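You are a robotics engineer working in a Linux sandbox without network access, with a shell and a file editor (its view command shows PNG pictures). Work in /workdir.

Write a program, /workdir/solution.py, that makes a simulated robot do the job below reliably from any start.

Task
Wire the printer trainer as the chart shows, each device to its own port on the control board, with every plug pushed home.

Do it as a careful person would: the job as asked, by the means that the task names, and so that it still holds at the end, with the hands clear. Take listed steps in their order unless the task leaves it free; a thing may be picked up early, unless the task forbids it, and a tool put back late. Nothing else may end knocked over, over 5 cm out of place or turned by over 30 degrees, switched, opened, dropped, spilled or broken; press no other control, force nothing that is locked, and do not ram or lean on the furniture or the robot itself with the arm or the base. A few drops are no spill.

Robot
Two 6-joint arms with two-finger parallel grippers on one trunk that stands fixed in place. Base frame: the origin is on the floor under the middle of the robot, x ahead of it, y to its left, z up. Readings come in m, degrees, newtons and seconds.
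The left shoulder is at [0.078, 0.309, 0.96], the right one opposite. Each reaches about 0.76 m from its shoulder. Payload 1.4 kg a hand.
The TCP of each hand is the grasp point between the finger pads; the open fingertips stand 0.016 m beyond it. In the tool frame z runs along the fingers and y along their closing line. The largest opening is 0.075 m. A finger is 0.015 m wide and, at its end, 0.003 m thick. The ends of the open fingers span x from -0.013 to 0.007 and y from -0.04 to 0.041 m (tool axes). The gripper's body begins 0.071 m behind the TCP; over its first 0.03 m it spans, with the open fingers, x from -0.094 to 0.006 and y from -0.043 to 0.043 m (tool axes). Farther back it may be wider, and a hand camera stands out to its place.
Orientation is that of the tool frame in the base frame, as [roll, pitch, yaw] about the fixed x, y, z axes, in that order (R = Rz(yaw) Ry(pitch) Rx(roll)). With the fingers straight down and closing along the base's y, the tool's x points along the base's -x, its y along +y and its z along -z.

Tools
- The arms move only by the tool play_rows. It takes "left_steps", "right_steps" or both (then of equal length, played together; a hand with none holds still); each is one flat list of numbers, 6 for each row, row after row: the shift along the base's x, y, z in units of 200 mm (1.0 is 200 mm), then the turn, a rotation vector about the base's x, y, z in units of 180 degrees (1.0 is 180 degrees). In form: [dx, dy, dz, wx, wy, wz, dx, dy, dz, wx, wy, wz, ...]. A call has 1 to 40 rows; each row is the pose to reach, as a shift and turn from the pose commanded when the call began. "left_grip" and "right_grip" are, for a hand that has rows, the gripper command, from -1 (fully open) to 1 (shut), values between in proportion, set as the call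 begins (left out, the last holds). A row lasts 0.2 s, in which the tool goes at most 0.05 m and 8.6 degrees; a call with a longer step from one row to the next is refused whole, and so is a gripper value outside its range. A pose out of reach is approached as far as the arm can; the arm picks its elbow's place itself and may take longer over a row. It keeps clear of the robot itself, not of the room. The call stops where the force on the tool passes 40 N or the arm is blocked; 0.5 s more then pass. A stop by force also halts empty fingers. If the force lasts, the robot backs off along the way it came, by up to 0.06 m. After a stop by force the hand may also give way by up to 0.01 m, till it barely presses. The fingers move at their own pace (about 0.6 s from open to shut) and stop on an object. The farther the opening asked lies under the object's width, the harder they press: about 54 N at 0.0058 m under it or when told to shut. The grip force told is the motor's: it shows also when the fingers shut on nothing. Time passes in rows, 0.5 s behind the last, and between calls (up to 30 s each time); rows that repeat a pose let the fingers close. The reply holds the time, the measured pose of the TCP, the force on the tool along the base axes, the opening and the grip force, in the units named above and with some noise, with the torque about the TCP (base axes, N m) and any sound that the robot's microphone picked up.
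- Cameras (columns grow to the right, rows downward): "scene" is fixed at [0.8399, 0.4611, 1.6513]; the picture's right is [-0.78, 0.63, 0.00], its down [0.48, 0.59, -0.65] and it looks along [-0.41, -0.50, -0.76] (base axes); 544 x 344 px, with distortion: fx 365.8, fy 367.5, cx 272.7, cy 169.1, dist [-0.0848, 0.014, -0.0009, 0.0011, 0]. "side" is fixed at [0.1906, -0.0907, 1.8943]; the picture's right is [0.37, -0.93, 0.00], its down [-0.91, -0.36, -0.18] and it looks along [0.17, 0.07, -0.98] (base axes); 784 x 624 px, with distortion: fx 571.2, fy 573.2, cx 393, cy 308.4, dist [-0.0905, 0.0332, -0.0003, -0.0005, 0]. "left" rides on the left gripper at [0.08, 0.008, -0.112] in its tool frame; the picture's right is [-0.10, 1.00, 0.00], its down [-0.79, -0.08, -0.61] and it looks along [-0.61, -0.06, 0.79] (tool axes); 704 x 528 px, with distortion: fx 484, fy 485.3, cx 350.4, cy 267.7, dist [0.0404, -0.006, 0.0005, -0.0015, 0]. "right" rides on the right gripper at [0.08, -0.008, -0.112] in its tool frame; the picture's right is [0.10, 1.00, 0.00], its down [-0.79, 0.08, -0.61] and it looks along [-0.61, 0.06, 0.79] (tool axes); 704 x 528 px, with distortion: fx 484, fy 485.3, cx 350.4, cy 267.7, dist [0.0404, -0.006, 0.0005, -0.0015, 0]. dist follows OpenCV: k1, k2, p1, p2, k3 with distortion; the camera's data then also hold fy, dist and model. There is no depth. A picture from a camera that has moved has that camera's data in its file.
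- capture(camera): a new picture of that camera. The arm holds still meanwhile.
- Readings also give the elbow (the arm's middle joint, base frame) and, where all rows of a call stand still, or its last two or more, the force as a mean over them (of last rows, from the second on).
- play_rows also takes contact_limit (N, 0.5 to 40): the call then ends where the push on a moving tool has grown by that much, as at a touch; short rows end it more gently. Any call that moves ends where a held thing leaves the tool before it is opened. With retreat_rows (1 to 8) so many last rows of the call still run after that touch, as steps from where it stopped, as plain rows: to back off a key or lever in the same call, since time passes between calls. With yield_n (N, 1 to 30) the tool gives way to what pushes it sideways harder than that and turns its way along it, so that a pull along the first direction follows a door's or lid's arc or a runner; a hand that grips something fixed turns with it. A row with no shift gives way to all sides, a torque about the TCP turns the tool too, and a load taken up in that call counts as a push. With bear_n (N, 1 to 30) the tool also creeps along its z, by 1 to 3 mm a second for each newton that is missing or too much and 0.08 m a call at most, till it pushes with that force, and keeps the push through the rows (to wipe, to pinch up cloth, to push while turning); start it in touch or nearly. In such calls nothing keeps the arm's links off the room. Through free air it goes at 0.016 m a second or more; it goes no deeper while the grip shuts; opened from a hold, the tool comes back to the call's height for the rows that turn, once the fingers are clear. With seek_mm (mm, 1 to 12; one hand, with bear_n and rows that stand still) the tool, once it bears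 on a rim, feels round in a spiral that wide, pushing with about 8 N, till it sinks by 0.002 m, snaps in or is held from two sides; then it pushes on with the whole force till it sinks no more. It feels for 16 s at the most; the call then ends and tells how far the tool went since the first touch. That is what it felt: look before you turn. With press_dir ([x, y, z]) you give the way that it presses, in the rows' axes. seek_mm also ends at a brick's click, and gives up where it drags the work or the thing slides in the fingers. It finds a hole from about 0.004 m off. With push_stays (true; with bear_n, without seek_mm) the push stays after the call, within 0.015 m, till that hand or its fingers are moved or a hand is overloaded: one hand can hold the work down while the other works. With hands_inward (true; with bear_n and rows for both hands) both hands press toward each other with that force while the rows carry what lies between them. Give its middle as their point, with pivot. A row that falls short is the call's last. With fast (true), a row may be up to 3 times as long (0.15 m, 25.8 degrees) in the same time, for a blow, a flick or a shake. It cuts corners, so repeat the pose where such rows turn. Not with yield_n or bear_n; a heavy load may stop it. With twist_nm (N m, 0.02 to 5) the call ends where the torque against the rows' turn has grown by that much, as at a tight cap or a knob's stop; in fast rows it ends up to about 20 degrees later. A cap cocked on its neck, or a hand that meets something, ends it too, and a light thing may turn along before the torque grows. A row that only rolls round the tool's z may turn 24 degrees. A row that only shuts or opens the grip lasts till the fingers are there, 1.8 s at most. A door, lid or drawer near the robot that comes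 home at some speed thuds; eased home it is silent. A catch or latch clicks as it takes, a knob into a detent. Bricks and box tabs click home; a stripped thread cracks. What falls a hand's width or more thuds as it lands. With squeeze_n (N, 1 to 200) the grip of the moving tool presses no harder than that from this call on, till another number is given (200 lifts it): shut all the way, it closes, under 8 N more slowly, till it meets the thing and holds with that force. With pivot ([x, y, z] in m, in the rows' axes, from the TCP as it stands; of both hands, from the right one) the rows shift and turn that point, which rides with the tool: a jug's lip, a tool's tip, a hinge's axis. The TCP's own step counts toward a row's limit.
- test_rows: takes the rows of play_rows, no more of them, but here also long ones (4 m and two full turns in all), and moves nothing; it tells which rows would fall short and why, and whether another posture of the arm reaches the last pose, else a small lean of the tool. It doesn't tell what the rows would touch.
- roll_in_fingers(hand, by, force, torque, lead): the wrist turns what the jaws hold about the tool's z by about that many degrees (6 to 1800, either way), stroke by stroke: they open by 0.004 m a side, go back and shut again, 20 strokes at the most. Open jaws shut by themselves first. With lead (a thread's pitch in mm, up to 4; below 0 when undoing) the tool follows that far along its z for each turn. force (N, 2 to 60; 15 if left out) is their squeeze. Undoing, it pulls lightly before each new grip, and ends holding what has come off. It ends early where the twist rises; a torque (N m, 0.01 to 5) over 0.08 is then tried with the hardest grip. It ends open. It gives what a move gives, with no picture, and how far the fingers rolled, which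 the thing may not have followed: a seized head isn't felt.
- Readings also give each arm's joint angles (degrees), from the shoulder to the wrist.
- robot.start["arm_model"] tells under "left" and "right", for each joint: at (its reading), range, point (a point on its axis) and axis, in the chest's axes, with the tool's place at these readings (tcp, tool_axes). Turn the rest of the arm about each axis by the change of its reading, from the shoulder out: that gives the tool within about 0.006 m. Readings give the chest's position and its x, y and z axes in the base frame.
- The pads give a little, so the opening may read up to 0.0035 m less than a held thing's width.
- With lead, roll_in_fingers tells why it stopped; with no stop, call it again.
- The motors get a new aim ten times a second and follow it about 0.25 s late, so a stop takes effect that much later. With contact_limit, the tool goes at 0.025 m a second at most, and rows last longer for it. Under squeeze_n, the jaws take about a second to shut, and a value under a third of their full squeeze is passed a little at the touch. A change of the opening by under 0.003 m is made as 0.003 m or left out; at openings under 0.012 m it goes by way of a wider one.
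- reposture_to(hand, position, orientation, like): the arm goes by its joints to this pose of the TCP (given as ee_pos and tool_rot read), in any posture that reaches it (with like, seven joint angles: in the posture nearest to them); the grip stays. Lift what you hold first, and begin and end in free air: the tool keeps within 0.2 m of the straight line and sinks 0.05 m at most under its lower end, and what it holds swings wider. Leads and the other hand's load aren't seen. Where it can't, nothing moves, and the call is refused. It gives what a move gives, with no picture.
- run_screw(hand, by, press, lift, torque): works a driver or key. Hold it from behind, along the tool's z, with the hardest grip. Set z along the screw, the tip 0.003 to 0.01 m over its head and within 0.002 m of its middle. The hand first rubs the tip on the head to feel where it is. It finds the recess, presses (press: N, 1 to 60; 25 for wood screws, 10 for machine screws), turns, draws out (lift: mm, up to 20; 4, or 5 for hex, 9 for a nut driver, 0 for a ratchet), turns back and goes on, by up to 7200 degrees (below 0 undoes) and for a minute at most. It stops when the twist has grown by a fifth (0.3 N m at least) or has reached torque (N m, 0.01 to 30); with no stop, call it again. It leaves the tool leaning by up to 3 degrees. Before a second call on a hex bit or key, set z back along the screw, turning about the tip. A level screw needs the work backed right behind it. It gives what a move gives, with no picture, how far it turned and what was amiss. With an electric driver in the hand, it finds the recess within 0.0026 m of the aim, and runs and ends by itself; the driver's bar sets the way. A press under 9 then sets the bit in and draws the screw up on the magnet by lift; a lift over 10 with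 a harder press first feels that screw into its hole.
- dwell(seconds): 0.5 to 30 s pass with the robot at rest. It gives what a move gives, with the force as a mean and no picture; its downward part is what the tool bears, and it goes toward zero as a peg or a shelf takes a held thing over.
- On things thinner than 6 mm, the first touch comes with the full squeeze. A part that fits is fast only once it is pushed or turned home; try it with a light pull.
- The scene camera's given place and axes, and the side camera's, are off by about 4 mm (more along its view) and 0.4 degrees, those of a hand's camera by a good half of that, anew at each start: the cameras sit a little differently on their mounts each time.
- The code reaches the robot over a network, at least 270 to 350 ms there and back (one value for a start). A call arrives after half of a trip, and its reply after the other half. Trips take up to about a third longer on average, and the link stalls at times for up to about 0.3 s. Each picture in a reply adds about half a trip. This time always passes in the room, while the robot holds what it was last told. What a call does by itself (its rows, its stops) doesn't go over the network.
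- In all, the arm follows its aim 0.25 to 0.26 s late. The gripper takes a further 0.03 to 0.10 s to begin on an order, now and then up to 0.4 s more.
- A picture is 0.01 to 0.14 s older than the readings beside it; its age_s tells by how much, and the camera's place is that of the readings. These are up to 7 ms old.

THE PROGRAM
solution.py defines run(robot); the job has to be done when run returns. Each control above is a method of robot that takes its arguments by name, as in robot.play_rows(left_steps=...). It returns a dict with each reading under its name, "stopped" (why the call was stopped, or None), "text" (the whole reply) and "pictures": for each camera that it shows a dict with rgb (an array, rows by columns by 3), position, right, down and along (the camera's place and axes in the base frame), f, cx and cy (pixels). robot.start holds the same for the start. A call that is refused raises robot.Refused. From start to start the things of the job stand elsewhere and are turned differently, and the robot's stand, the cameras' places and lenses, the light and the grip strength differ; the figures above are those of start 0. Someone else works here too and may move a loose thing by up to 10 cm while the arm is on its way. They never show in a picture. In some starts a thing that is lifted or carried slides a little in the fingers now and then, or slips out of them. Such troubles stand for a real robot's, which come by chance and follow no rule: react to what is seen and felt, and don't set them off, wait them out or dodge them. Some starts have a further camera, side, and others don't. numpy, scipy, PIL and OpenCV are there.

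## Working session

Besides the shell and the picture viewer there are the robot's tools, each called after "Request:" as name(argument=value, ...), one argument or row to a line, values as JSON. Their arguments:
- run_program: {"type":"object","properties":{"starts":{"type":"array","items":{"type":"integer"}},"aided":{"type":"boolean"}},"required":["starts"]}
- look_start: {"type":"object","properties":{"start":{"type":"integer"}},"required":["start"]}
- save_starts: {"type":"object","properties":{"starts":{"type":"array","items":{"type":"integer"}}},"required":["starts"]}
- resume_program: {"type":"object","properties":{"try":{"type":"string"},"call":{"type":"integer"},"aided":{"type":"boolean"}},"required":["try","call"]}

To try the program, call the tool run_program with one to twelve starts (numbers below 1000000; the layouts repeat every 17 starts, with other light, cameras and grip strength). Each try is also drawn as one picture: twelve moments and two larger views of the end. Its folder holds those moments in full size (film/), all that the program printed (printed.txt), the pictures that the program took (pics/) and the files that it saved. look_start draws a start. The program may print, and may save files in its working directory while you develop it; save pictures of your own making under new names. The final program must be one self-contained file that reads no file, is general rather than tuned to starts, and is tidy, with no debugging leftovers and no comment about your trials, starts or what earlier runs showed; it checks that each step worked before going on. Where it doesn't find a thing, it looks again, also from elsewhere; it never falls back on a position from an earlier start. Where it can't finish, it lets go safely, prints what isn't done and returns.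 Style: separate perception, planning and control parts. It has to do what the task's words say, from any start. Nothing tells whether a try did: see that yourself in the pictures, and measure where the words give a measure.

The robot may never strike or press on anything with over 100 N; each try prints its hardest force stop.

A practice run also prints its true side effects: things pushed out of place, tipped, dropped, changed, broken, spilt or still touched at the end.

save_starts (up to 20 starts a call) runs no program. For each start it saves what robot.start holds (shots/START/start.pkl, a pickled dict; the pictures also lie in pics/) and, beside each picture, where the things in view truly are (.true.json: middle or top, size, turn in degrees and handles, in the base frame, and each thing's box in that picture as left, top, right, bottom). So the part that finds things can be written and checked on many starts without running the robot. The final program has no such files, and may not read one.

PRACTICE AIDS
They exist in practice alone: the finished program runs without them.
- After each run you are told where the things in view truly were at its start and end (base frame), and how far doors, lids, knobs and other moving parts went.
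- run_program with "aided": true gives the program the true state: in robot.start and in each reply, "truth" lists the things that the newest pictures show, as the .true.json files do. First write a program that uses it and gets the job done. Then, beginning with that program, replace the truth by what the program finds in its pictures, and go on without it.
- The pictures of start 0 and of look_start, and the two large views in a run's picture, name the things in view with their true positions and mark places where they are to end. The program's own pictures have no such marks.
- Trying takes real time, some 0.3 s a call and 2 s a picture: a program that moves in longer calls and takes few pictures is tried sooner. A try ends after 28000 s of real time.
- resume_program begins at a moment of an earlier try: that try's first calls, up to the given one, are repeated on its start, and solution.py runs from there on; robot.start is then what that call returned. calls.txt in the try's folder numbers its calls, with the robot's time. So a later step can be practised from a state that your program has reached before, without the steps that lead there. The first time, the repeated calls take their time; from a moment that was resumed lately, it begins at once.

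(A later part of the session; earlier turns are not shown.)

```bash
cd /workdir; sed -n 291,530p src/g_task.py
```

```text
            self.inspect(self.look())

    def inspect(self, sight, gap=None):
        """Sees how the plug sits in the fingers."""
        if self.arm.gap < self.hold.width() - 4 * MM:
            raise Setback('the plug has slipped out')
        hold, quality = follow_hold(self.hold, sight, gap)
        self.quality = quality
        if quality < 0.2:
            raise Setback('the plug does not sit well in the fingers')
        self.hold = hold

    def gauge(self, anchor):
        """Sets the nose down on a bare spot, which tells how far the plug stands out of the fingers."""
        arm, nose = self.arm, corners(*nose_box(self.hold.colour))
        tool, floor = plan_touch(self.room(), self.hold, arm.tool(), anchor, self.crowding, self.bias)
        self.spent.append(tool)
        self.bring(shifted(tool, 12 * MM * UP))
        sight = self.look()
        self.inspect(sight)
        if self.hold.angle > STEEPEST_SEATING + 8 * DEG:
            return
        if not (arm.sink(carry(arm.tool(), [self.hold.tip()])[0, 2] - floor + 15 * MM) or arm.sink(18 * MM)):
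            raise Setback('the plug met no ground')
        touching = self.look().view.tool
        arm.unload()
        if carry(touching, finger_points(arm.gap, FINGERTIPS, 4))[:, 2].min() < floor + 2.5 * MM:
            raise Setback('the plug is too deep in the fingers')
        back = touching @ inv(sight.view.tool)
        self.inspect(sight, lambda frames: carry(back @ frames, nose)[..., 2].min(1) - floor)

    def pivot(self, sockets, anchor):
        """Tips the plug in the fingers by pushing its nose against an edge of the trainer."""
        arm, room, hold = self.arm, self.room(), self.hold
        start = arm.tool()[:3, 3]
        cost, socket, angle = plan_tipping(room, hold, sockets, start)
        more, wall = plan_pivot(room, hold, angle, start, socket, anchor, self.crowding, self.bias)
        if not np.isfinite(cost + more) or hold.angle > 105 * DEG:
            raise Setback('this hand cannot get the plug to its socket')
        way, stages = level(wall.heading), tipping_stages(hold, angle)
        before = shifted(wall.cornered(hold, *stages[0]), way * 6 * MM + 1.5 * MM * UP)
        self.spent.append(before)
        self.bring(shifted(before, 7 * MM * UP))
        self.inspect(self.look())
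        hold, stages = self.hold, tipping_stages(self.hold, angle)
        arm.lower(PINCH, carry(wall.cornered(hold, *stages[0]), [PINCH])[0] + way * 4 * MM + 1.5 * MM * UP, 3 * MM, 2)
        arm.jaws(0, 1, 4)
        self.hold = hold.turned(angle)
        try:
            self.swivel(wall, hold, stages)
        finally:
            arm.jaws(0)
        arm.unload()
        arm.line(shifted(arm.tool(), way * 8 * MM + 6 * MM * UP), hold=0)

    def swivel(self, wall, hold, stages):
        """Keeps the lightly held plug's nose pressed into the wall's corner while the hand swings round it."""
        arm, push, force = self.arm, -level(wall.heading), 1.8
        steps = [np.linspace(stages[0], stages[1], 4)] + np.array_split(np.linspace(stages[1], stages[2], 10)[1:], 3)
        for step, tolerance in zip(steps, np.array([3.5, 5, 5, 1.8]) * MM):
            tools = wall.cornered(hold, *step.T)
            for _ in range(5):
                arm.shove(tools, hold.turned(step[-1, 0]).tip(), force * push)
                short = offset(tools[-1] @ pose(SWIVEL), arm.tool() @ pose(SWIVEL))[:3] @ push
                tools, force = tools[-1:], np.clip(force + np.clip(WRIST_RATE * short, -2, 0.8), 0.5, 5)
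                if short < tolerance:
                    break

    def insert(self, sockets, anchor):
        """Tries to push the plug home; gives the socket that it went into, or None if it has to be tipped anew."""
        arm, room, missed = self.arm, self.room(), []
        for _ in range(8):
            if not self.hold.gauged and self.hold.angle < STEEPEST_SEATING + 8 * DEG:
                self.gauge(anchor)
            if self.hold.angle > STEEPEST_SEATING + 4 * DEG * bool(missed):
                return None
            cost, socket, seat = plan_seat(room, self.hold, sockets, arm.tool()[:3, 3], missed[1:])
            if not np.isfinite(cost):
                raise Setback('this hand cannot get the plug to its socket')
            if len(missed) > 1:
                self.sweep(seat)
            self.bring(shifted(Entry(self.hold, seat).landing, 5 * MM * UP))
            self.inspect(self.look())
            if not self.hold.gauged:
                continue
            entered = False
            arm.hears('snap')
            with suppress(Setback):  # a stop on force is as good an end of a push as any
                entered = self.enter(socket, Entry(self.hold, seat))
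                if entered:
                    self.push_home(socket)
            arm.unload()
            if arm.hears('snap'):
                return socket
            missed.append(seat)
            self.hold.gauged = entered and len(missed) % 2 == 1
        raise Setback('the plug does not go in')

    def sweep(self, seat):
        """Brushes the nose over a mouth, to clear it of any cable."""
        self.sweeps += 1
        ends = plan_sweep(self.room(), self.hold, seat, self.sweeps)
        if ends is not None:
            self.bring(ends[0])
            self.arm.shove(nudged(ends[0], np.outer(np.arange(1, 8) / 7, offset(ends[1], ends[0]))), PINCH, 0 * UP)

    def enter(self, socket, entry):
        """Sets the nose's corner into the mouth, draws it into the hole's corner and stands the plug up there."""
        arm = self.arm
        arm.lower(entry.corner, carry(entry.landing, [entry.corner])[0], 0.8 * MM, 3, 0.3 * DEG)
        arm.press(arm.q, entry.corner, np.outer([0, 0, 0, 1, 2, 3, 3.2], entry.way) - 3.5 * UP)
        off = (carry(arm.tool(), [entry.corner]) - carry(entry.tools[0], [entry.corner]))[0]
        if abs(off).max() > 7 * MM:
            return False
        tools = shifted(entry.tools[1:], off - np.outer(np.linspace(1, 3.5, 6), MM * UP))
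        arm.shove(tools, entry.corner, np.outer(np.linspace(2.6, 1, 6), entry.way) - 5 * UP)
        return abs(self.tip_from(socket)[:2]).max() < 4.5 * MM

    def tip_from(self, socket):
        return carry(self.arm.tool(), [self.hold.tip()])[0] - socket.mouth

    def push_home(self, socket):
        """Presses the plug down with a wiggle until it snaps; once more, after letting it settle in looser fingers."""
        arm, tip = self.arm, self.hold.tip()
        for settle in (False, True):
            if settle:
                arm.play(arm.q, hold=2)
                arm.jaws(0, 1, 4)
                try:
                    arm.press(arm.q, tip, wiggle([2] * 7, 2))
                finally:
                    arm.jaws(0)
            touching, sunk = arm.q, self.tip_from(socket)[2]
            for pushes in ([5, 7, 8, 9, 10, 11, 12], [14, 16, 18, 20, 22, 24, 26, 28, 28], [12, 3]):
                arm.press(touching, tip, wiggle(pushes, 2 * (pushes[-1] > 3)))
                off = self.tip_from(socket)
                if 'snap' in arm.heard or abs(off[:2]).max() > 4 * MM + 0.2 * MM * pushes[-1] or off[2] < sunk - 14 * MM:
                    return
            if off[2] > sunk - 0.8 * MM and sunk > -1 * MM:
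                return

    def let_go(self):
        width, self.hold = self.arm.gap, None
        self.arm.jaws(max(width + 8 * MM, 18 * MM))
        self.arm.rise(0.04, 10 * MM, hold=0)

    def lay_down(self, sockets, anchor):
        """Lays the held plug where it can be taken well next time."""
        arm, room, hold = self.arm, self.room(), self.hold
        start, rooms = arm.tool()[:3, 3], [Room(other.calibration, room.relief) for other in self.arms]
        aimed = pinched(hold.colour, 75 * DEG, hold.sideways)
        takers = [taker for taker in rooms if np.isfinite(plan_tipping(taker, aimed, sockets, start)[0])]
        tool = plan_rest(room, hold, start, takers, sockets, anchor, self.crowding, self.bias)
        if tool is not None and arm.gap > 1.5 * MM:
            self.spent.append(tool)
            with suppress(Setback):
                arm.travel(room.relief, shifted(tool, 8 * MM * UP), CARRYING_HEIGHT)
                arm.sink(11 * MM)
            arm.unload()
        self.scene.loose.append(Plug(hold.colour, arm.tool() @ hold.frame()))
        self.let_go()

    # ------------------------------------------------------------------------------------ the rounds

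    def next_task(self):
        """The sockets that the next plug may go into, and the socket that holds its lead's other end, if any."""
        for pair in self.scene.connections:
            if pair[0].filled != pair[1].filled:
                empty, anchor = sorted(pair, key=lambda socket: socket.filled)
                return [empty], anchor
        ports = [port for port, _ in self.scene.connections if not port.filled]
        return [port for port in ports if port.colour == ports[0].colour], None

    def round(self, sockets, anchor):
        """Finds a plug, takes it, and pushes it home or else lays it down somewhere better."""
        if anchor is None and sockets[0].colour != 'black':
            self.locate_chart()
        arm, plug, grasp = self.choose_grasp(self.search(sockets[0].colour, sockets, anchor), sockets, anchor)
        if anchor is None:
            self.before = [other for other in self.scene.loose if other.colour == plug.colour and other is not plug]
        self.use(arm)
        self.spent.append(grasp.tool)
        plug, grasp = self.approach(plug, grasp, sockets, anchor)
        try:
            self.take(plug, grasp)
            for _ in range(0 if grasp.by_cable or self.hold.angle < -15 * DEG else 4):
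                socket = self.insert(sockets, anchor)
                if socket is not None:
                    socket.filled, self.spent, self.phantoms = True, [], []
                    self.let_go()
                    return
                self.pivot(sockets, anchor)
        finally:
            if self.hold is not None:
                self.lay_down(sockets, anchor)

    def prepare(self):
        self.sights = []
        for arm in self.arms:
            self.sights += self.calibrate(arm)
        self.locate_chart()
        self.check_sockets(self.sights)
        self.first_survey()

    def work(self):
        self.locate_trainer()
        prepared = checked = False
        for _ in range(MOST_ROUNDS):
            try:
                checked &= not any([arm.hears('pop') for arm in self.arms])
                if not prepared:
                    self.prepare()
                    prepared = checked = True
                if not checked or not self.next_task()[0]:
                    self.check_sockets([])
                    checked = True
                sockets, anchor = self.next_task()
                if not sockets:
                    return
                self.round(sockets, anchor)
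            except Setback as setback:
                print(f'Trying again, as {setback}.')

    def finish(self):
        if self.hold is not None:
            self.let_go()
        self.park()


def run(robot):
    job = Job(robot)
    for step in (job.work, job.finish):
        try:
            step()
        except (Setback, robot.Refused) as setback:
            print(f'Stopped, as {setback}.')
    missing = [socket.name for socket in job.scene.sockets if not socket.filled]
    print('Not done: no plug in ' + ', '.join(missing) + '.' if missing else 'All plugs are home.')
```

```bash
cd /workdir; python3 dev/sum.py 026 | cut -c1-260; cat dev/hook.py; cat dev/mk3.sh; cat dev/lg.sh
```

```text
## 026_start0
 chk0
35 pX+ v2 R[-188 170 6] c4 t72 P e
84 XM v5 R[-111 208 12] c5 t70s P e STOP
140 pY+ v2 R[-75 267 7] c6 t94 P STOP lay
170 pY+ v2 R[-104 220 6] c5 t81 P e e
235 YM v6 R[-30 212 16] c6 t25s !refind is not where it was seen
250 YM v3 R[-28 214 12] c10 t79s P e
301 pZ+ v2 R[-106 -234 7] c4 t75 P e e e e
390 ZM v6 R[-21 -57 24] c11 t98 !refind is not where it was seen
405 ZM v5 R[-22 -62 25] c7 t84 P e STOP
Not done: no plug in port E, EXTRUDER, port STOP, END STOP, port FAN, FAN, port HEAT, HEATER.
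460 1152 end, cpu 131
## 026_start1
 chk0
34 pX+ v2 L[-71 240 6] c3 t72 P E! e
92 XM v3 L[-41 160 25] c5 t81 !take fingers did not close on plug
109 XM !round no loose black plug was found
134 XM POP@154 !round no loose black plug was found chk0
166 pX+ v2 L[-190 192 7] c3 t75 THUD, THUD@172 P E! e
224 XM v4 L[-76 212 12] c6 t72 !take fingers did not close on plug
245 XM POP, THUD@264 !round no loose black plug was found chk0
276 pX+ v2 R[-6 -233 6] c3 t74 P e
327 pY v8 R[-45 -211 12] c8 t74 P !inspect has slipped out lay
Not done: no plug in port X, X MOTOR, port Y, port Z, Z MOTOR, port E, EXTRUDER, port STOP, END STOP
383 1182 end, cpu 322
## 026_start4
 chk0
37 pX+ v2 R[-25 -236 6] c3 t75 P e
86 pY v5 R[43 -154 25] c14 t-77 CABLE lay
109 pY v6 R[-75 -241 2] c15 t75 CABLE lay
132 pY v5 R[-96 -209 8] c13 t-79 CABLE lay
153 pY v5 R[-38 -183 21] c5 t77 P E! E! E! E! E! E! E! lay !round does not go in
267 pY v5 R[-17 98 25] c3 t51s !inspect has slipped out lay
298 pY v5 R[-24 16 22] c4 t78s P e E! e E! E! E! E! STOP
420 pY v6 R[38 83 22] c4 t85s P e E! !inspect does not sit well in fingers lay
498 pY STOP POP@504
Not done: no plug in port X, X MOTOR, port Y, port Z, Z MOTOR, port E, EXTRUDER, port STOP, END STOP
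505 1286 end, cpu 205
## 026_start5
 chk0
34 pX+ v2 L[-76 234 6] c5 t65 P e STOP POP@78 lay chk0
87 pX+ v2 R[-86 185 19] c4 t99 P e STOP STOP E! E! E! E! E! E! lay !round does not go in
206 pX+ v2 L[-119 306 7] c5 t64 P e e
270 XM STOP
273 XM v4 R[-11 140 26] c5 t38 !take fingers did not close on plug
298 XM POP@311 v9 R[29 74 30] c4 t71 !take fingers did not close on plug chk0
334 pX+ v3 R[-64 -147 34] c2 t74s P E! E! E! E! E! E! E! lay !round does not go in
444 pX+ v2 L[-58 148 39] c2 t22 !approach has turned away
459 pX+ v2 R[-66 151 40] c3 t60 !approach keeps shifting
Not done: no plug in port X, X MOTOR, port Y, Y MOTOR, port Z, Z MOTOR, port E, EXTRUDER, port STOP,
488 1135 end, cpu 150
## 026_start8
 chk0
34 pX+ v2 R[-54 220 7] c2 t81 P E! E! e E! E! E! E! lay !round does not go in
149 pX+ v2 R[-12 -174 30] c2 t14 e STOP
183 pY v6 R[-26 5 29] c2 t66 !take fingers did not close on plug
205 pY v11 R[-182 -257 8] c6 t70 P e
271 pX+ v2 R[-103 310 7] c5 t95 P E! E! !inspect does not sit well in fingers lay
333 pX+ v2 R[-17 182 24] c2 t67 P e
380 pZ v5 R[-82 174 21] c3 t74 !take fingers did not close on plug
401 pZ POP@414 v8 R[-144 -110 13] c10 t49 !approach has turned away chk2
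430 pX+ v2 R[-178 -83 10] c3 t46 P e
Not done: no plug in port X, X MOTOR, port Z, Z MOTOR, EXTRUDER, port STOP, END STOP, port FAN, FAN,
478 1251 end, cpu 220
## 026_start10
 STOP
Stopped, as the left arm was stopped.
Not done: no plug in port X, X MOTOR, port Y, Y MOTOR, port Z, Z MOTOR, port E, EXTRUDER, port STOP,
19 57 end, cpu 3


import traceback
LOG=[]; ROBOT=[None]; STACK=[]
def P(*a): print('%4d %6.1f'%(ROBOT[0].n,ROBOT[0].t),'  '*len(STACK),*a)
def mm(x): return np.round(np.asarray(x)*1e3,1)
def ang(F):
    z=F[:3,2]; d=np.arctan2(z[1],z[0]); dip=np.arcsin(np.clip(-z[2],-1,1)); M=plug_turn(d,dip).T@F[:3,:3]; return np.round(np.r_[d,dip,(np.arctan2(M[1,0],M[0,0])+np.pi/4)%np.pi-np.pi/4]/DEG)
def hl(T): return np.round([bearing(np.cross(T[:3,1],UP))/DEG,np.arcsin(np.clip(T[2,0]/np.hypot(T[2,0],T[2,2]),-1,1))/DEG,np.arcsin(T[2,1])/DEG])
def truth_near(job,p):
    T=ROBOT[0].truth
    if not T: return ''
    if CENTRE[0] is None:
        B=job.arms[0].calibration.place(); CENTRE[0]=np.array([round((B[0,3]-.01)/.05)*.05+.01,round((B[1,3]-.01)/.05)*.05+.01,.74])
    c=[(np.array(t['centre'])-CENTRE[0],t) for t in T if 'plug' in t['name']]
    if not c: return ''
    c,t=min(c,key=lambda c:norm(c[0]-p)); return '[err %s yaw %s tilt %s]'%(mm(p-c),t['yaw'],t['tilt']) if norm(p-c)<.025 else '[no truth]'
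CENTRE=[None]
def sp(job,p): return '%s %s %s q%.2f/%s %s %s'%(p.colour,mm(p.middle()).round(),ang(p.frame),p.quality,getattr(p,'views',''),truth_near(job,p.middle()),np.round(getattr(p,'why',[]),3) if hasattr(p,'why') else '')
def sh(h): return 'hold %s %.1f%s%s'%(mm(h.middle),h.angle/DEG,' side'*bool(h.sideways),' G'*bool(h.gauged)) if h else 'none'
def wrap(cls,name,before=None,after=None):
    f=getattr(cls,name)
    def g(self,*a,**k):
        if before: P(name,before(self,*a,**k))
        STACK.append(name); t=time.process_time()
        try: r=f(self,*a,**k)
        except Setback as e: STACK.pop(); P('!!',name,e) if not hasattr(e,'told') else None; e.told=1; raise
        STACK.pop()
        if after:
            o=after(self,r,*a,**k)
            if o is not None: P(name,'->',o)
        return r
    setattr(cls,name,g)
def logged(job,s):
    v=s.view; a=job.arm
    LOG.append(dict(n=ROBOT[0].n,hand=a.hand,pose=v.pose,tool=v.tool,registered=v.registered,gap=a.gap,white=s.white,mount=a.calibration.mount(),filled=[k.filled for k in job.scene.sockets],chart=job.scene.chart,stack=list(STACK),truth=ROBOT[0].truth,
        hold=job.hold and (job.hold.colour,job.hold.middle,job.hold.angle,job.hold.sideways),state=a.calibration.state,trainer=a.calibration.trainer,q=a.q,loose=[(p.colour,p.frame) for p in job.scene.loose],before=[(p.colour,p.frame) for p in job.before]))
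    return '%s %s %s %s share %.2f step %s'%(a.hand,mm(v.tool[:3,3]).round(),hl(v.tool),'' if v.registered else 'UNREG',getattr(v,'share',0),mm(norm(v.step[:3])))
wrap(Job,'look',None,logged)
wrap(Job,'round',lambda j,s,a:'======== %s anchor %s'%([k.name for k in s],a and a.name))
wrap(Job,'locate_chart',None,lambda j,r:None if j.scene.chart is None else (mm(j.scene.chart[:3,3]),round(bearing(j.scene.chart[:3,2])/DEG)))
wrap(Job,'check_sockets',lambda j,s:'',lambda j,r,s:' '.join('%s:%s%s'%(k.name,k.quality and round(k.quality,2),'*'*int(k.filled)) for k in j.scene.sockets))
wrap(Job,'note_plugs',None,lambda j,r,c,*a:''.join('\n'+' '*22+sp(j,p) for p in r) if r else None)
wrap(Job,'mates',None,lambda j,r,a,ps,*x:([np.round(p.why,3).tolist() for p in ps if hasattr(p,'why')],[ps.index(p) for p in r]))
wrap(Job,'choose_grasp',None,lambda j,r,*a:'%s %s cost %.1f %s %s open %.0f %s'%(r[0].hand,mm(r[1].middle()).round(),r[2].cost,hl(r[2].tool),sh(r[2].hold),r[2].opening*1e3,'CABLE'*r[2].by_cable))
wrap(Job,'take',lambda j,*a:'',lambda j,r,*a:'gap %.1f'%(j.arm.gap*1e3))
wrap(Job,"inspect",None,lambda j,r,s,*a,**k:'%s q%.2f tip %s gap %.1f %s'%(sh(j.hold),j.quality,mm(carry(s.view.tool,[j.hold.tip()])[0]),j.arm.gap*1e3,truth_near(j,carry(s.view.tool,[j.hold.middle])[0])))
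wrap(Job,'refind',None,lambda j,r,*a:sp(j,r))
wrap(Job,'approach',None,lambda j,r,*a:'%s %s'%(hl(r[1].tool),sh(r[1].hold)))
wrap(Arm,'restate',lambda a:(a.command-a.q)/DEG,lambda a,r:((a.command-a.q)/DEG,a.adrift))
wrap(Job,'pivot',lambda j,*a:'')
wrap(Job,'push_home',None,lambda j,r,s:'SNAP' if 'snap' in j.arm.heard else 'MISS')
wrap(Job,'gauge',None,lambda j,r,s:sh(j.hold))
wrap(Job,'sweep',None,lambda j,r,s:j.sweeps)
wrap(Job,'insert',None,lambda j,r,*a:r and 'SEATED '+r.name)
wrap(Arm,'sink',None,lambda a,r,by:'%.0f %s'%(by*1e3,r))
wrap(Job,'enter',None,lambda j,r,s,e:'%s %s %s'%(s.name,r,mm(j.tip_from(s))))
wrap(Job,'lay_down',lambda j,*a:'',lambda j,r,*a:sp(j,j.scene.loose[-1]))
wrap(Job,'park',None,None)
wrap(Arm,'lower',None,lambda a,r,pt,pl,*x:'off %s F %s'%(mm(carry(a.tool(),[pt])[0]-pl),a.force))
wrap(Arm,'press',None,lambda a,r,q,pt,F:'%d tip %s'%(-F[-1][2],mm(carry(a.tool(),[pt])[0])))
wrap(Arm,'shove',None,lambda a,r,g,p,F:'%.1f off %s %s F %s'%(norm(np.reshape(F,(-1,3))[-1]),mm(offset(a.tool()@pose(SWIVEL),g[-1]@pose(SWIVEL))[:3]),hl(a.tool()),a.force))
wrap(Arm,'jaws',None,lambda a,r,*x:'gap %.1f'%(a.gap*1e3) if x[1:2]==(20,) else None)
wrap(Arm,'travel',None,lambda a,r,*x,**k:'lag %s F %s'%((a.command-a.q)/DEG,a.force) if abs((a.command-a.q)/FRICTION_LAG).max()>2.5 and k.get('hold',2) or norm(a.force)>12 else None)
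_read=Arm.read
def read(self,reply):
    if reply.get('heard') and ROBOT[0]: P('HEARD',reply['heard'])
    _read(self,reply)
Arm.read=read
_realign=realign_plug
def realign_plug(p,s):
    r=_realign(p,s); P('realign',mm(r.middle()-p.middle()),'q%.2f'%r.quality) if r.quality<.5 or norm(r.middle()-p.middle())>.002 else None; return r
_run=run
def run(robot):
    sys.stdout=open('out.txt','w',buffering=1); ROBOT[0]=Count(robot); t=time.process_time()
    try: _run(ROBOT[0])
    except Exception: print(traceback.format_exc())
    finally:
        pickle.dump(LOG,open('log.pkl','wb')); P('end, cpu %.0f real %.0f'%(time.process_time()-t,time.time()-T0))
cd /workdir; cat src/*.py dev/dbg.py dev/hook.py > solution.py; for a in "$@"; do echo "$a" >> solution.py; done; python3 -c "exec(open('solution.py').read())"
#!/bin/sh
# usage: lg.sh run_start from to [v]
f=runs/$(echo $1 | sed 's/_/_start/')/out.txt
python3 - "$f" "${2:-0}" "${3:-99999}" "${4:-}" <<'PY'
import sys,re
f,a,b,v=sys.argv[1],int(sys.argv[2]),int(sys.argv[3]),sys.argv[4]
n=0
for l in open(f):
    l=l.rstrip(); m=re.match(r' *(\d+) +([\d.]+) +(.*)',l)
    if m: n=int(m[1]); t=m[3]
    else: t=l.strip()
    if not a<=n<=b or not t: continue
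    if 'v' not in v and (re.match(r'(look|note_plugs|travel|realign|approach|take *$|jaws|lay_down *$|pivot *$|HEARD|check_sockets *$|Trying|restate)',t) or (not m and re.match(r'(black|yellow|red|blue) ',t))): continue
    if 's' in v and re.match(r'(look|note_plugs|travel|realign|approach|take *$|jaws|lay_down *$|pivot *$|HEARD|check_sockets *$|Trying|restate|lower|press|shove|refind|inspect|mates|take)',t): continue
    t=re.sub(r'(\d)\.([ \]])',r'\1\2',t); t=re.sub(r' +',' ',t).replace('[ ','[').replace(' ]',']').replace(' ->','')
    t=re.sub(r"round =+ \[(.{0,30}).*\] anchor",r'== \1 anchor',t); t=re.sub(r' yaw -?[\d.]+ tilt \d+','',t)
    print(n if m else '  ',t[:170])
PY
```

```bash
cd /workdir; cat dev/dbg.py dev/rl.py dev/t21.py dev/t22.py; cat dev/sum.py; ls dev
```

```text
import sys,pickle,time
np.set_printoptions(precision=2,suppress=True,linewidth=200)
T0=time.time(); LIMIT=1e9
class Count:
    def __init__(s,robot,n=0): s._r=robot; s.n=n; s.start=robot.start; s.Refused=robot.Refused; s.t=0; s.truth=None; s.keys=set()
    def __getattr__(s,k):
        if k.startswith('__'): raise AttributeError(k)
        f=getattr(s._r,k)
        def g(**kw):
            if time.time()-T0>LIMIT: raise RuntimeError('time limit')
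            r=f(**kw); s.n+=1; s.t=r.get('time_s',s.t); s.truth=r.get('truth',s.truth); s.last=r
            if r.get('stopped') or any('out of reach' in x for x in r): print('   >>',r.get('stopped'),[v for x,v in r.items() if 'out of reach' in x])
            new=[x for x in r if x not in s.keys]; s.keys|=set(r)
            if new and s.n>3: print('   KEYS',{x:str(r[x])[:150] for x in new if x not in('pictures','truth')})
            return r
        return g
def slim(v):
    d={k:x for k,x in v.__dict__.items() if k!='maps'}; d['rgb']=cv2.imencode('.png',v.rgb)[1]; d['clear']=cv2.imencode('.png',v.clear.astype(np.uint8))[1]; return d
def fat(d):
    v=View.__new__(View); v.__dict__.update(d); v.rgb=cv2.imdecode(d['rgb'],1); v.clear=cv2.imdecode(d['clear'],0)>0
    if 'distortion' in d:
        src=cv2.initUndistortRectifyMap(v.lens,v.distortion,None,v.lens,v.rgb.shape[1::-1],cv2.CV_32FC1)
        v.rgb=cv2.remap(v.rgb,*src,cv2.INTER_CUBIC,borderMode=cv2.BORDER_REPLICATE); v.clear=cv2.remap(v.clear.astype(np.uint8),*src,cv2.INTER_NEAREST,borderMode=cv2.BORDER_REPLICATE)>0; del v.distortion
    return v
exec(open('/workdir/dev/load.py').read())
import json,os
from PIL import Image
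class RunLog:
    def __init__(s,name):
        s.dir=glob.glob('/workdir/runs/'+name.replace('_','_start'))[0]; s.L=pickle.load(open(s.dir+'/log.pkl','rb')); s.start=int(name.split('_')[1])
        F=sorted([f for f in glob.glob(s.dir+'/pics/*.png') if f.endswith(('left.png','right.png')) and not os.path.basename(f).startswith('000')],key=lambda f:int(os.path.basename(f).split('_')[0]))
        s.idx={e['n']:i for i,e in enumerate(s.L)}
        caps=[int(l.split()[0]) for l in open(s.dir+'/calls.txt') if 'capture' in l]; s.F=dict(zip(caps[::-1],F[::-1]))
    def entry(s,n): return s.L[s.idx[n]]
    def scene(s,n):
        e=s.entry(n); sc=Scene(); sc.chart=e['chart']; sc.loose=[Plug(*p) for p in e['loose']]
        for k,f in zip(sc.sockets,e['filled']): k.filled=f
        return sc
    def view(s,n):
        e=s.entry(n); f=s.F[n]; d=json.load(open(f[:-3]+'json')); d['rgb']=np.array(Image.open(f).convert('RGB')); v=View(d); v.raw=v.pose
        v.pose,v.tool,v.white,v.registered=e['pose'],e['tool'],e['white'],e['registered']; v.mask_hand(e['mount'],e['gap']); return v
    def sight(s,n): v=s.view(n); return Evidence(v,v.white,s.scene(n))
    def hold(s,n): h=s.entry(n)['hold']; return h and Hold(*h)
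    def truth(s,n):
        B=np.r_[CENTRES[s.start%17],.74]; return [(t['name'],np.array(t['centre'])-B,t['yaw'],t['tilt']) for t in s.entry(n)['truth'] or [] if 'plug' in t['name']]
def picture(R,n,k=1,plugs=()):
    v=R.view(n); im=(255*np.clip(v.rgb/v.white*.8,0,1)**.75).astype(np.uint8)[:440].copy(); draw(v,plugs,im); im=cv2.resize(im,None,fx=k,fy=k,interpolation=cv2.INTER_AREA); cv2.putText(im,'%s:%d'%(R.start,n),(3,14),0,.5,(255,255,0),1); return im
if __name__=='__main__' and sys.argv[0].endswith('rl.py'):
    cols,k=int(sys.argv[1]),float(sys.argv[2]); ims=[]
    for a in sys.argv[3:]:
        if '_' in a: R=RunLog(a)
        else: ims.append(picture(R,int(a),k))
    sheet('/workdir/pics/m1.png',[ims[i:i+cols] for i in range(0,len(ims),cols)])
exec(open('/workdir/dev/rl.py').read())
def true_frame(R,n,guess=None):
    e=R.entry(n); T=e['tool']; p=carry(T,[PINCH])[0]; tr=R.truth(n)
    if not tr: return None
    name,c,yaw,tilt=min(tr,key=lambda t:norm(t[1]-p))
    if norm(c-p)>.025: return None
    h=level((yaw+90)*DEG)*np.sin(tilt*DEG); v=np.cos(tilt*DEG)*UP
    if h@T[:3,0]<0: h=-h
    th=[np.arctan2((T[:3,:3].T@k)[0],(T[:3,:3].T@k)[2]) for k in (h-v,-h-v)]
    return carry(inv(T),[c])[0],th
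if __name__=='__main__':
    ims=[]
    for name,n,k in (('022_0',25,0),('022_0',32,0),('021_4',197,0),('021_4',202,1),('022_0',56,1),('022_4',33,0),('022_4',85,0),('022_4',158,0)):
        R=RunLog(name); v=R.view(n); loc,th=true_frame(R,n); H=Hold('black',loc,th[k]); F=v.tool@H.frame()
        c=v.project(plug_middle(F)[None])[0].astype(int); K=4; a=c-[45,60]
        im=cv2.resize((255*np.clip(v.rgb/v.white*1.0,0,1)**.5).astype(np.uint8)[a[1]:a[1]+120,a[0]:a[0]+90],None,fx=K,fy=K,interpolation=cv2.INTER_CUBIC)
        for box in (body_box('black'),nose_box('black')):
            for p in (v.project(carry(F,corners(*box)))-a+.5)*K-.5: cv2.circle(im,tuple(np.round(p).astype(int)),2,(255,0,0),-1)
        cv2.putText(im,'%s %d th%.0f'%(name,n,th[k]/DEG),(3,14),0,.5,(255,255,0),1); ims.append(im)
    sheet('/workdir/pics/m1.png',[ims[:4],ims[4:]])
exec(open('/workdir/dev/t21.py').read().split("if __name__=='__main__':\n    ims")[0].replace("__name__=='__main__'","False"))
rows=[]
for name in '026_0 026_1 026_4 026_5 026_8 025_0 025_4'.split():
    R=RunLog(name); last=None
    for e in R.L:
        if not e['hold'] or e['hold'][0]!='black': continue
        t=true_frame(R,e['n'])
        if t is None: continue
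        loc,th=t; h=R.hold(e['n']); th=min(th,key=lambda a:abs(a-h.angle))
        if th>55*DEG or last is not None and norm(loc-last[0])<1.5*MM and abs(th-last[1])<4*DEG and np.random.rand()<.7: continue
        last=(loc,th); s=R.sight(e['n']); ray=unit(loc-e['mount'][:3,3])
        g=Hold('black',loc*[1,0,1],22*DEG,h.sideways)
        f,q=fit_hold(g,s,[12*MM,.7*MM,12*MM,25*DEG])
        g2=Hold('black',loc*[1,0,1],22*DEG,h.sideways); tool=s.view.tool; c=carry(tool,[loc])[0]
        f2,q2=fit_hold(g2,s,[3*MM,.7*MM,3*MM,25*DEG],lambda F:((plug_middle(F)-c)@unit(c-s.eye)/(.5*MM))**2)
        rows.append((name,e['n'],th/DEG,(f.middle-loc)@ray*1e3,(f.angle-th)/DEG,q,(f2.angle-th)/DEG,q2,h.sideways))
        print('%s %d th %.0f | free: depth %.1f ang %.1f q%.2f | known: ang %.1f q%.2f %s'%rows[-1],flush=True)
import sys,re,glob
# one line a round
for name in sys.argv[1:]:
  for f in sorted(glob.glob('/workdir/runs/'+(name.replace('_','_start') if '_' in name else name+'_start*')+'/out.txt'),key=lambda f:int(re.search(r'start(\d+)',f)[1])):
    print('##',f.split('/')[-2]); cur=''; n=0; t=0; looks=0
    for l in open(f):
        m=re.match(r' *(\d+) +([\d.]+) +(.*)',l)
        if not m:
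            if '>>' in l: cur+=' STOP'
            elif l.startswith(('Not done','All plugs','Stopped','Traceback')) or 'Error' in l: cur+='\n'+l.strip()[:100]
            continue
        n,t,s=int(m[1]),float(m[2]),m[3]
        if s.startswith('round ='):
            if cur: print(cur)
            k=re.findall(r"'([^']+)'",s); cur='%d %s'%(n,k[0].replace('port ','p').replace(' MOTOR','M')+'+'*(len(k)>1)); looks=0
        elif s.startswith('look'): looks+=1
        elif s.startswith('choose_grasp'):
            g=re.search(r'-> (\w)\w+ \[(.*?)\] cost ([\d.]+).*\] (-?\d+)\.\d( side)?',s); cur+=' v%d %s[%s] c%.0f t%s%s%s'%(looks,g[1].upper(),' '.join(g[2].replace('.','').split()),float(g[3]),g[4],'s'*bool(g[5]),' CABLE'*('CABLE' in s))
        elif s.startswith('pivot'): cur+=' P'
        elif s.startswith('gauge'): cur+=' g%s'%re.search(r'\] (-?\d+)\.\d',s)[1]
        elif s.startswith('sweep'): cur+=' sw'
        elif s.startswith('enter'): cur+=' e' if 'True' in s else ' E!'
        elif s.startswith('insert ->'): cur+=' =%s'%s.split('SEATED ')[1].replace('port ','p').replace(' MOTOR','M')
        elif s.startswith('lay_down ->'): cur+=' lay'
        elif s.startswith('HEARD') and ('pop' in s or 'thud' in s or 'crack' in s): cur+=' %s@%d'%(s[6:].upper(),n)
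        elif s.startswith('!!') and 'was stopped' not in s: cur+=' !'+s[3:].replace('the plug ','').replace('the ','')[:38]
        elif s.startswith('check_sockets ->'): cur+=' chk%d'%s.count('*')
        elif s.startswith('end'): cur+='\n%d %.0f %s'%(n,t,s)
    print(cur)
base.py
bot2.py
cam.py
crop.py
dbg.py
e1.py
e10.py
e11.py
e12.py
e13.py
e2.py
e3.py
e4.py
e5.py
e6.py
e7.py
e8.py
e9.py
ed.py
hook.py
kin.py
lg.sh
load.py
mk.sh
mk2.sh
mk3.sh
mkx.sh
mont.py
rig.py
rl.py
sum.py
t1.py
t10.py
t11.py
t12.py
t13.py
t14.py
t15.py
t16.py
t17.py
t18.py
t19.py
t2.py
t20.py
t21.py
t22.py
t23.py
t3.py
t4.py
t5.py
t6.py
t7.py
t8.py
t9.py
track.py
trainers.pkl
util.py
x1.py
x2.py
x_common.py
```

```bash
cd /workdir; ls runs/026_start0 runs/026_start0/film; sed -n 373,390p src/a_models.py; cat dev/load.py; sh dev/lg.sh 026_0 30 140 v | cut -c1-150 | head -90
```

```text
runs/026_start0:
calls.txt
film
film.png
log.pkl
out.txt
pics
printed.txt
solution.py

runs/026_start0/film:
00_0s.png
01_48s.png
02_88s.png
03_128s.png
04_191s.png
05_272s.png
06_383s.png
07_529s.png
08_742s.png
09_872s.png
10_1022s.png
11_1152s.png
        return points @ self.base[:3, :3].T + self.base[:3, 3]

    def forward(self, q):
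        turn = (self.base[:3, :3] @ about(2, q[..., 0]) @ about(1, q[..., 1:4].sum(-1) - np.pi)
                @ about(0, np.pi / 2 - q[..., 4]) @ about(2, -q[..., 5]) @ FINGERS_DOWN)
        return pose(self.skeleton(q)[..., 3, :] + turn @ self.tool, turn)

    def inverse(self, tool):
        """Postures for tool poses; NaN where the arm is too short.  Joint limits are not looked at."""
        tool = inv(self.base) @ tool
        wrist = tool[..., :3, 3] - tool[..., :3, :3] @ self.tool
        swing = np.arctan2(wrist[..., 1], wrist[..., 0])
        m = about(2, -swing) @ tool[..., :3, :3] @ FINGERS_DOWN
        pitch = np.pi + np.arctan2(m[..., 0, 2], m[..., 2, 2])
        span = (norm(wrist[..., :2], axis=-1) + 1j * wrist[..., 2] - self.shoulder
                - self.links[2] * np.exp(-1j * pitch))
        upper, fore = self.links[:2]
        cosine = (abs(span) ** 2 - abs(upper) ** 2 - abs(fore) ** 2) / (2 * abs(upper * fore))
import glob,pickle,sys,time
for f in sorted(glob.glob('/workdir/src/*.py'))+['/workdir/dev/dbg.py']: exec(compile(open(f).read(),f,'exec'))
CENTRES={0:(.51,-.19),1:(.51,.01),2:(.41,-.24),3:(.41,-.23),4:(.46,-.24),5:(.51,-.14),6:(.41,-.09),7:(.51,-.09),8:(.41,-.19),9:(.41,-.24),10:(.51,-.24),11:(.46,-.14),12:(.41,-.19),13:(.41,-.24),14:(.41,-.09),15:(.46,-.14),16:(.51,-.09)}
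def survey(n):
    log=pickle.load(open(glob.glob('/workdir/runs/01[34]_start%d/log.pkl'%n)[0],'rb')); out=[]
    for e in log:
        if e[0]!='cal': v=fat(e[1]); v.hand=e[0]; v.truth=e[2]; out.append(v)
    return out
def save(name,rgb): cv2.imwrite(name,np.clip(rgb,0,255).astype(np.uint8)[...,::-1] if rgb.ndim==3 else np.clip(rgb,0,255).astype(np.uint8))
def whites(V):
    for h in ('left','right'):
        W=[plate_white(u) for u in V if getattr(u,'hand','right')==h]; W=[w for w in W if w is not None]
        for u in V:
            if getattr(u,'hand','right')==h and W: u.white=np.median(W,0)
    return V
def true_plugs(truth,n):
    B=np.r_[CENTRES[n%17],.74]; out=[]
    for t in truth:
        if 'plug' in t['name']:
            R=plug_turn((t['yaw']+90)*DEG); c=np.array(t['centre'])-B
            out.append((t['name'].split()[0],pose(c+R[:,2]*0.0095,R),t['tilt']))
    return out
def draw(v,plugs,im=None,col=(0,255,0),k=1):
    im=np.clip(v.rgb/v.white*200,0,255).astype(np.uint8) if im is None else im
    for p in plugs:
        for box in (body_box(p.colour),nose_box(p.colour)):
            px=(v.project(carry(p.frame,corners(*box)))+.5)*k-.5
            if abs(px).max()>3000*k: continue
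            for i in range(8):
                for b in (1,2,4):
                    if not i&b: cv2.line(im,tuple((px[i]*16).astype(int).tolist()),tuple((px[i|b]*16).astype(int).tolist()),col,1,cv2.LINE_AA,4)
    return im
def angles(F):
    z=F[:3,2]; d=np.arctan2(z[1],z[0]); dip=np.arcsin(-z[2]); M=plug_turn(d,dip).T@F[:3,:3]; return np.r_[d,dip,(np.arctan2(M[1,0],M[0,0])+np.pi/4)%np.pi-np.pi/4]/DEG
def survey2(n): return whites([fat(d) for d in pickle.load(open('/workdir/data/s%d.pkl'%n,'rb'))])
def crops(views,plugs,at,size=0.04,px=200):
    out=[]
    for v in views:
        c=v.project(at[None])[0]; d=(at-v.pose[:3,3])@v.pose[:3,2]; k=px/(2*size*v.lens[0,0]/max(d,.05))
        u=View.__new__(View); u.__dict__.update(v.__dict__); u.lens=v.lens.copy(); u.lens[:2]*=k; u.lens[:2,2]+=px/2-c*k
        u.rgb=cv2.warpAffine(v.rgb,np.array([[k,0,px/2-c[0]*k],[0,k,px/2-c[1]*k]]),(px,px),flags=cv2.INTER_CUBIC)
        im=(255*np.clip(u.rgb/v.white*.8,0,1)**.7).astype(np.uint8); out.append(draw(u,plugs,im))
    return out
def sheet(name,rows):
    w=max(len(r) for r in rows); save(name,np.vstack([np.hstack(r+[r[0]*0]*(w-len(r))) for r in rows]))
31 look right [-1 -251 141] [60 8 -0] share 1.00 step 1.5
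33 look right [-148 -251 143] [30 -12 -0] share 0.93 step 0.6
35 look right [1 -199 149] [-90 8 1] share 0.96 step 1.4
35 note_plugs
   black [-106 -233 6] [67 -1 -2] q3.86/4 [err [-0.6 -0.3 0.2]]
   black [-35 260 6] [-99 -4 0] q4.37/5 [err [0.6 1.3 0.1]]
   black [-75 266 6] [-99 -0 4] q3.63/4 [err [0.3 0.2 0.2]]
   black [-38 -280 6] [92 -4 -0] q3.31/4 [err [0.3 0.1 0.2]]
   black [2 -280 6] [91 0 -2] q2.74/3 [err [0.1 -0.5 0.5]]
   black [-142 -218 7] [67 1 0] q3.36/3 [err [-0.4 -0.5 0.7]]
   black [-188 171 6] [-87 1 2] q3.72/4 [err [0.2 0.6 0.3]]
   black [-148 174 8] [-88 7 1] q1.95/3 [err [-0.5 1.8 1.9]]
35 note_plugs
   yellow [42 255 6] [-111 -2 3] q3.23/4 [err [0.4 0.4 0.2]]
   yellow [5 269 6] [-111 -2 3] q3.08/4 [err [0.1 0.4 0.1]]
35 note_plugs
   blue [84 -235 6] [66 -1 -3] q3.32/4 [no truth]
   blue [48 -219 6] [64 1 -3] q2.54/4 [no truth]
35 note_plugs
   red [116 259 7] [-98 1 3] q2.74/3 [no truth]
   red [155 252 6] [-98 -0 3] q2.77/3 [no truth]
35 == 'port X', 'X MOTOR', 'port Y', anchor None
37 look right [-152 101 138] [0 8 0] share 0.97 step 1.0
39 look right [-150 251 142] [-30 -12 -0] share 0.92 step 1.2
39 note_plugs
   black [-148 172 6] [-87 2 -0] q2.26/2 [err [0.2 0.4 0]]
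   black [-75 266 7] [-99 1 3] q2.23/2 [err [-0.1 0.4 0.6]]
   black [-35 261 6] [-98 1 1] q2.20/2 [err [0.6 1.6 0.2]]
   black [-188 170 6] [-86 3 -1] q1.88/2 [err [0.1 0.2 0.3]]
39 note_plugs
   yellow [5 270 6] [-111 0 4] q1.76/2 [err [-0.3 0.8 0.5]]
39 choose_grasp right [-188 170 6] cost 3.9 [94 15 0] hold [1.5 -0 13.3] 72.0 open 32
42 look right [-186 173 50] [93 15 -0] share 1.00 step 0.7
42 refind black [-188 171 6] [-86 3 -1] q0.95/ [err [-0.5 0.7 0.3]]
45 look right [-185 175 26] [93 15 -0] share 0.89 step 0.8
45 refind black [-189 171 6] [-86 3 -1] q0.82/ [err [-0.6 1.1 0.3]]
45 approach [94 15 0] hold [1.5 -0 13.3] 72.0
45 take
48 lower off [-0.4 1 0] F [-3.1 -4.4 1.4]
50 jaws gap 16.3
52 look right [-191 172 45] [93 16 2] share 1.00 step 0.7
52 inspect hold [2.4 0.7 13.3] 69.0 q0.72 tip [-190.5 148.6 30.9] gap 16.0 [err [-0.3 0.5 0.6]]
52 take gap 16.0
52 pivot
55 look right [-120 215 36] [90 -26 -0] share 0.67 step 0.6
55 inspect hold [1.8 0.7 13.9] 67.0 q0.67 tip [-120.5 208.1 9.4] gap 16.0 [err [-0.5 1.8 1.1]]
56 lower off [-3.4 0.9 2] F [-1.3 -1 2.4]
58 shove 1.8 off [-1.9 5.3 1.9] [91 -26 0] F [5.3 7.2 -2.5]
59 shove 2.6 off [-2 3.8 1.4] [91 -26 -0] F [-4.9 0 2.6]
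60 shove 3.3 off [-1.1 -0.7 0.6] [90 -25 0] F [-0.9 2.4 0]
61 shove 3.2 off [-1.6 -1.4 -0.3] [90 -16 0] F [-4.7 -1.2 1.5]
62 shove 2.9 off [-1.6 -1.6 0.3] [90 -7 0] F [-4.5 -2.6 1.2]
63 shove 2.6 off [-1 -0.4 -0.1] [90 2 -0] F [-5.7 -3.9 -0.4]
65 press 3 tip [-118 206.7 0.6]
66 look right [-117 207 35] [90 1 -1] share 0.80 step 0.9
69 look right [-114 214 55] [90 1 -1] share 0.96 step 0.3
69 inspect hold [-6.3 0.6 17] 15.1 q0.67 tip [-113.7 214.7 20.6] gap 16.0 [err [0 0.7 1.9]]
73 look right [-53 117 76] [91 2 -9] share 0.88 step 0.2
73 inspect hold [-6.6 0.7 17.3] 15.4 q0.72 tip [-48.6 117.5 41.6] gap 16.0 [err [-0.4 0.9 0.5]]
77 lower off [-1.3 0.2 -1.5] F [-1.7 -1.4 1.2]
78 press 3 tip [-62.8 124.8 30.9]
79 shove 5.2 off [-0.7 -0.2 4.6] [90 -15 -0] F [7.1 1.9 4.4]
79 enter port X True [-1.1 1.3 -2.8]
80 press 12 tip [-57.7 120.9 30.1]
81 HEARD snap
81 press 28 tip [-59.6 119.2 21.6]
82 push_home SNAP
84 == 'X MOTOR' anchor port X
86 look right [-100 197 140] [-30 8 -1] share 0.99 step 0.5
88 look right [-50 151 138] [60 -12 0] share 0.83 step 0.4
88 note_plugs
   black [-75 267 7] [-99 3 1] q1.97/2 [err [-0.2 0.8 1.2]]
   black [-111 209 13] [172 24 73] q1.51/2 [err [-0.2 1.7 0.9]]
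   black [-36 260 7] [-99 1 1] q1.60/2 [err [0.2 1.3 1.1]]
88 mates ([[-4014.872, 3.638, 0.001], [-23.921, -1312.035, 0.054], [-3593.417, 3.386, 0.001]], [])
90 look right [2 48 147] [60 -12 -0] share 0.91 step 0.4
90 note_plugs
   black [-75 267 7] [-100 1 0] q2.79/3 [err [-0.2 0.8 0.7]]
   black [-111 208 13] [170 25 75] q2.17/3 [err [-0.1 1.1 0.8]]
   black [-36 260 7] [-98 2 0] q2.30/3 [err [0.2 1.5 0.8]]
90 mates ([[-919.31, 11.58, 0.0], [-18.216, -897.007, 0.053], [-679.989, 11.728, 0.001]], [])
92 look right [-101 -45 136] [60 8 0] share 0.93 step 0.5
92 note_plugs
   black [-75 267 7] [-100 1 0] q2.79/3 [err [-0.2 0.8 0.7]]
   black [-111 208 13] [170 25 75] q2.17/3 [err [-0.1 1.1 0.8]]
   black [-36 260 7] [-98 2 0] q2.30/3 [err [0.2 1.5 0.8]]
92 mates ([[-919.31, 11.58, 0.0], [-18.216, -897.007, 0.053], [-679.989, 11.728, 0.001]], [])
95 look left [-52 302 139] [-89 -12 0] share 0.93 step 1.6
95 note_plugs
   black [-75 266 7] [-99 1 1] q3.66/4 [err [-0.1 0.5 0.7]]
```

View /workdir/start0/pics/000_scene.png

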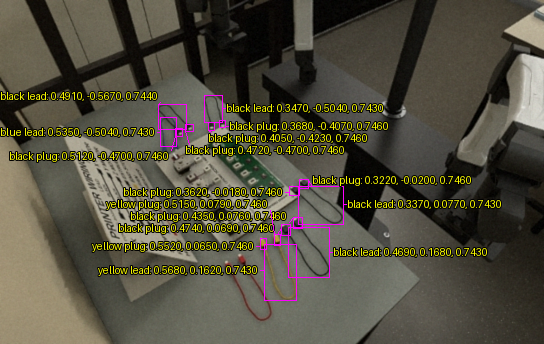

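```bash
cd /workdir; python3 dev/rl.py 3 0.75 026_0 52 55 66 69 73 92; grep -n "look" runs/026_start0/out.txt | awk '{print $2}' | tr '\n' ' '
```

```text
3 5 7 9 14 16 18 20 22 24 26 28 31 33 35 37 39 42 45 52 55 66 69 73 86 88 90 92 95 99 102 108 111 123 126 130 142 145 150 153 160 163 172 174 177 180 187 190 202 205 209 219 224 237 239 241 243 245 247 250 252 254 256 259 262 268 271 283 286 290 303 305 309 312 319 322 334 337 342 349 354 364 369 376 381 392 394 396 398 400 402 405 407 409 411 413 415 418 421 427 430 441 444 448 
```

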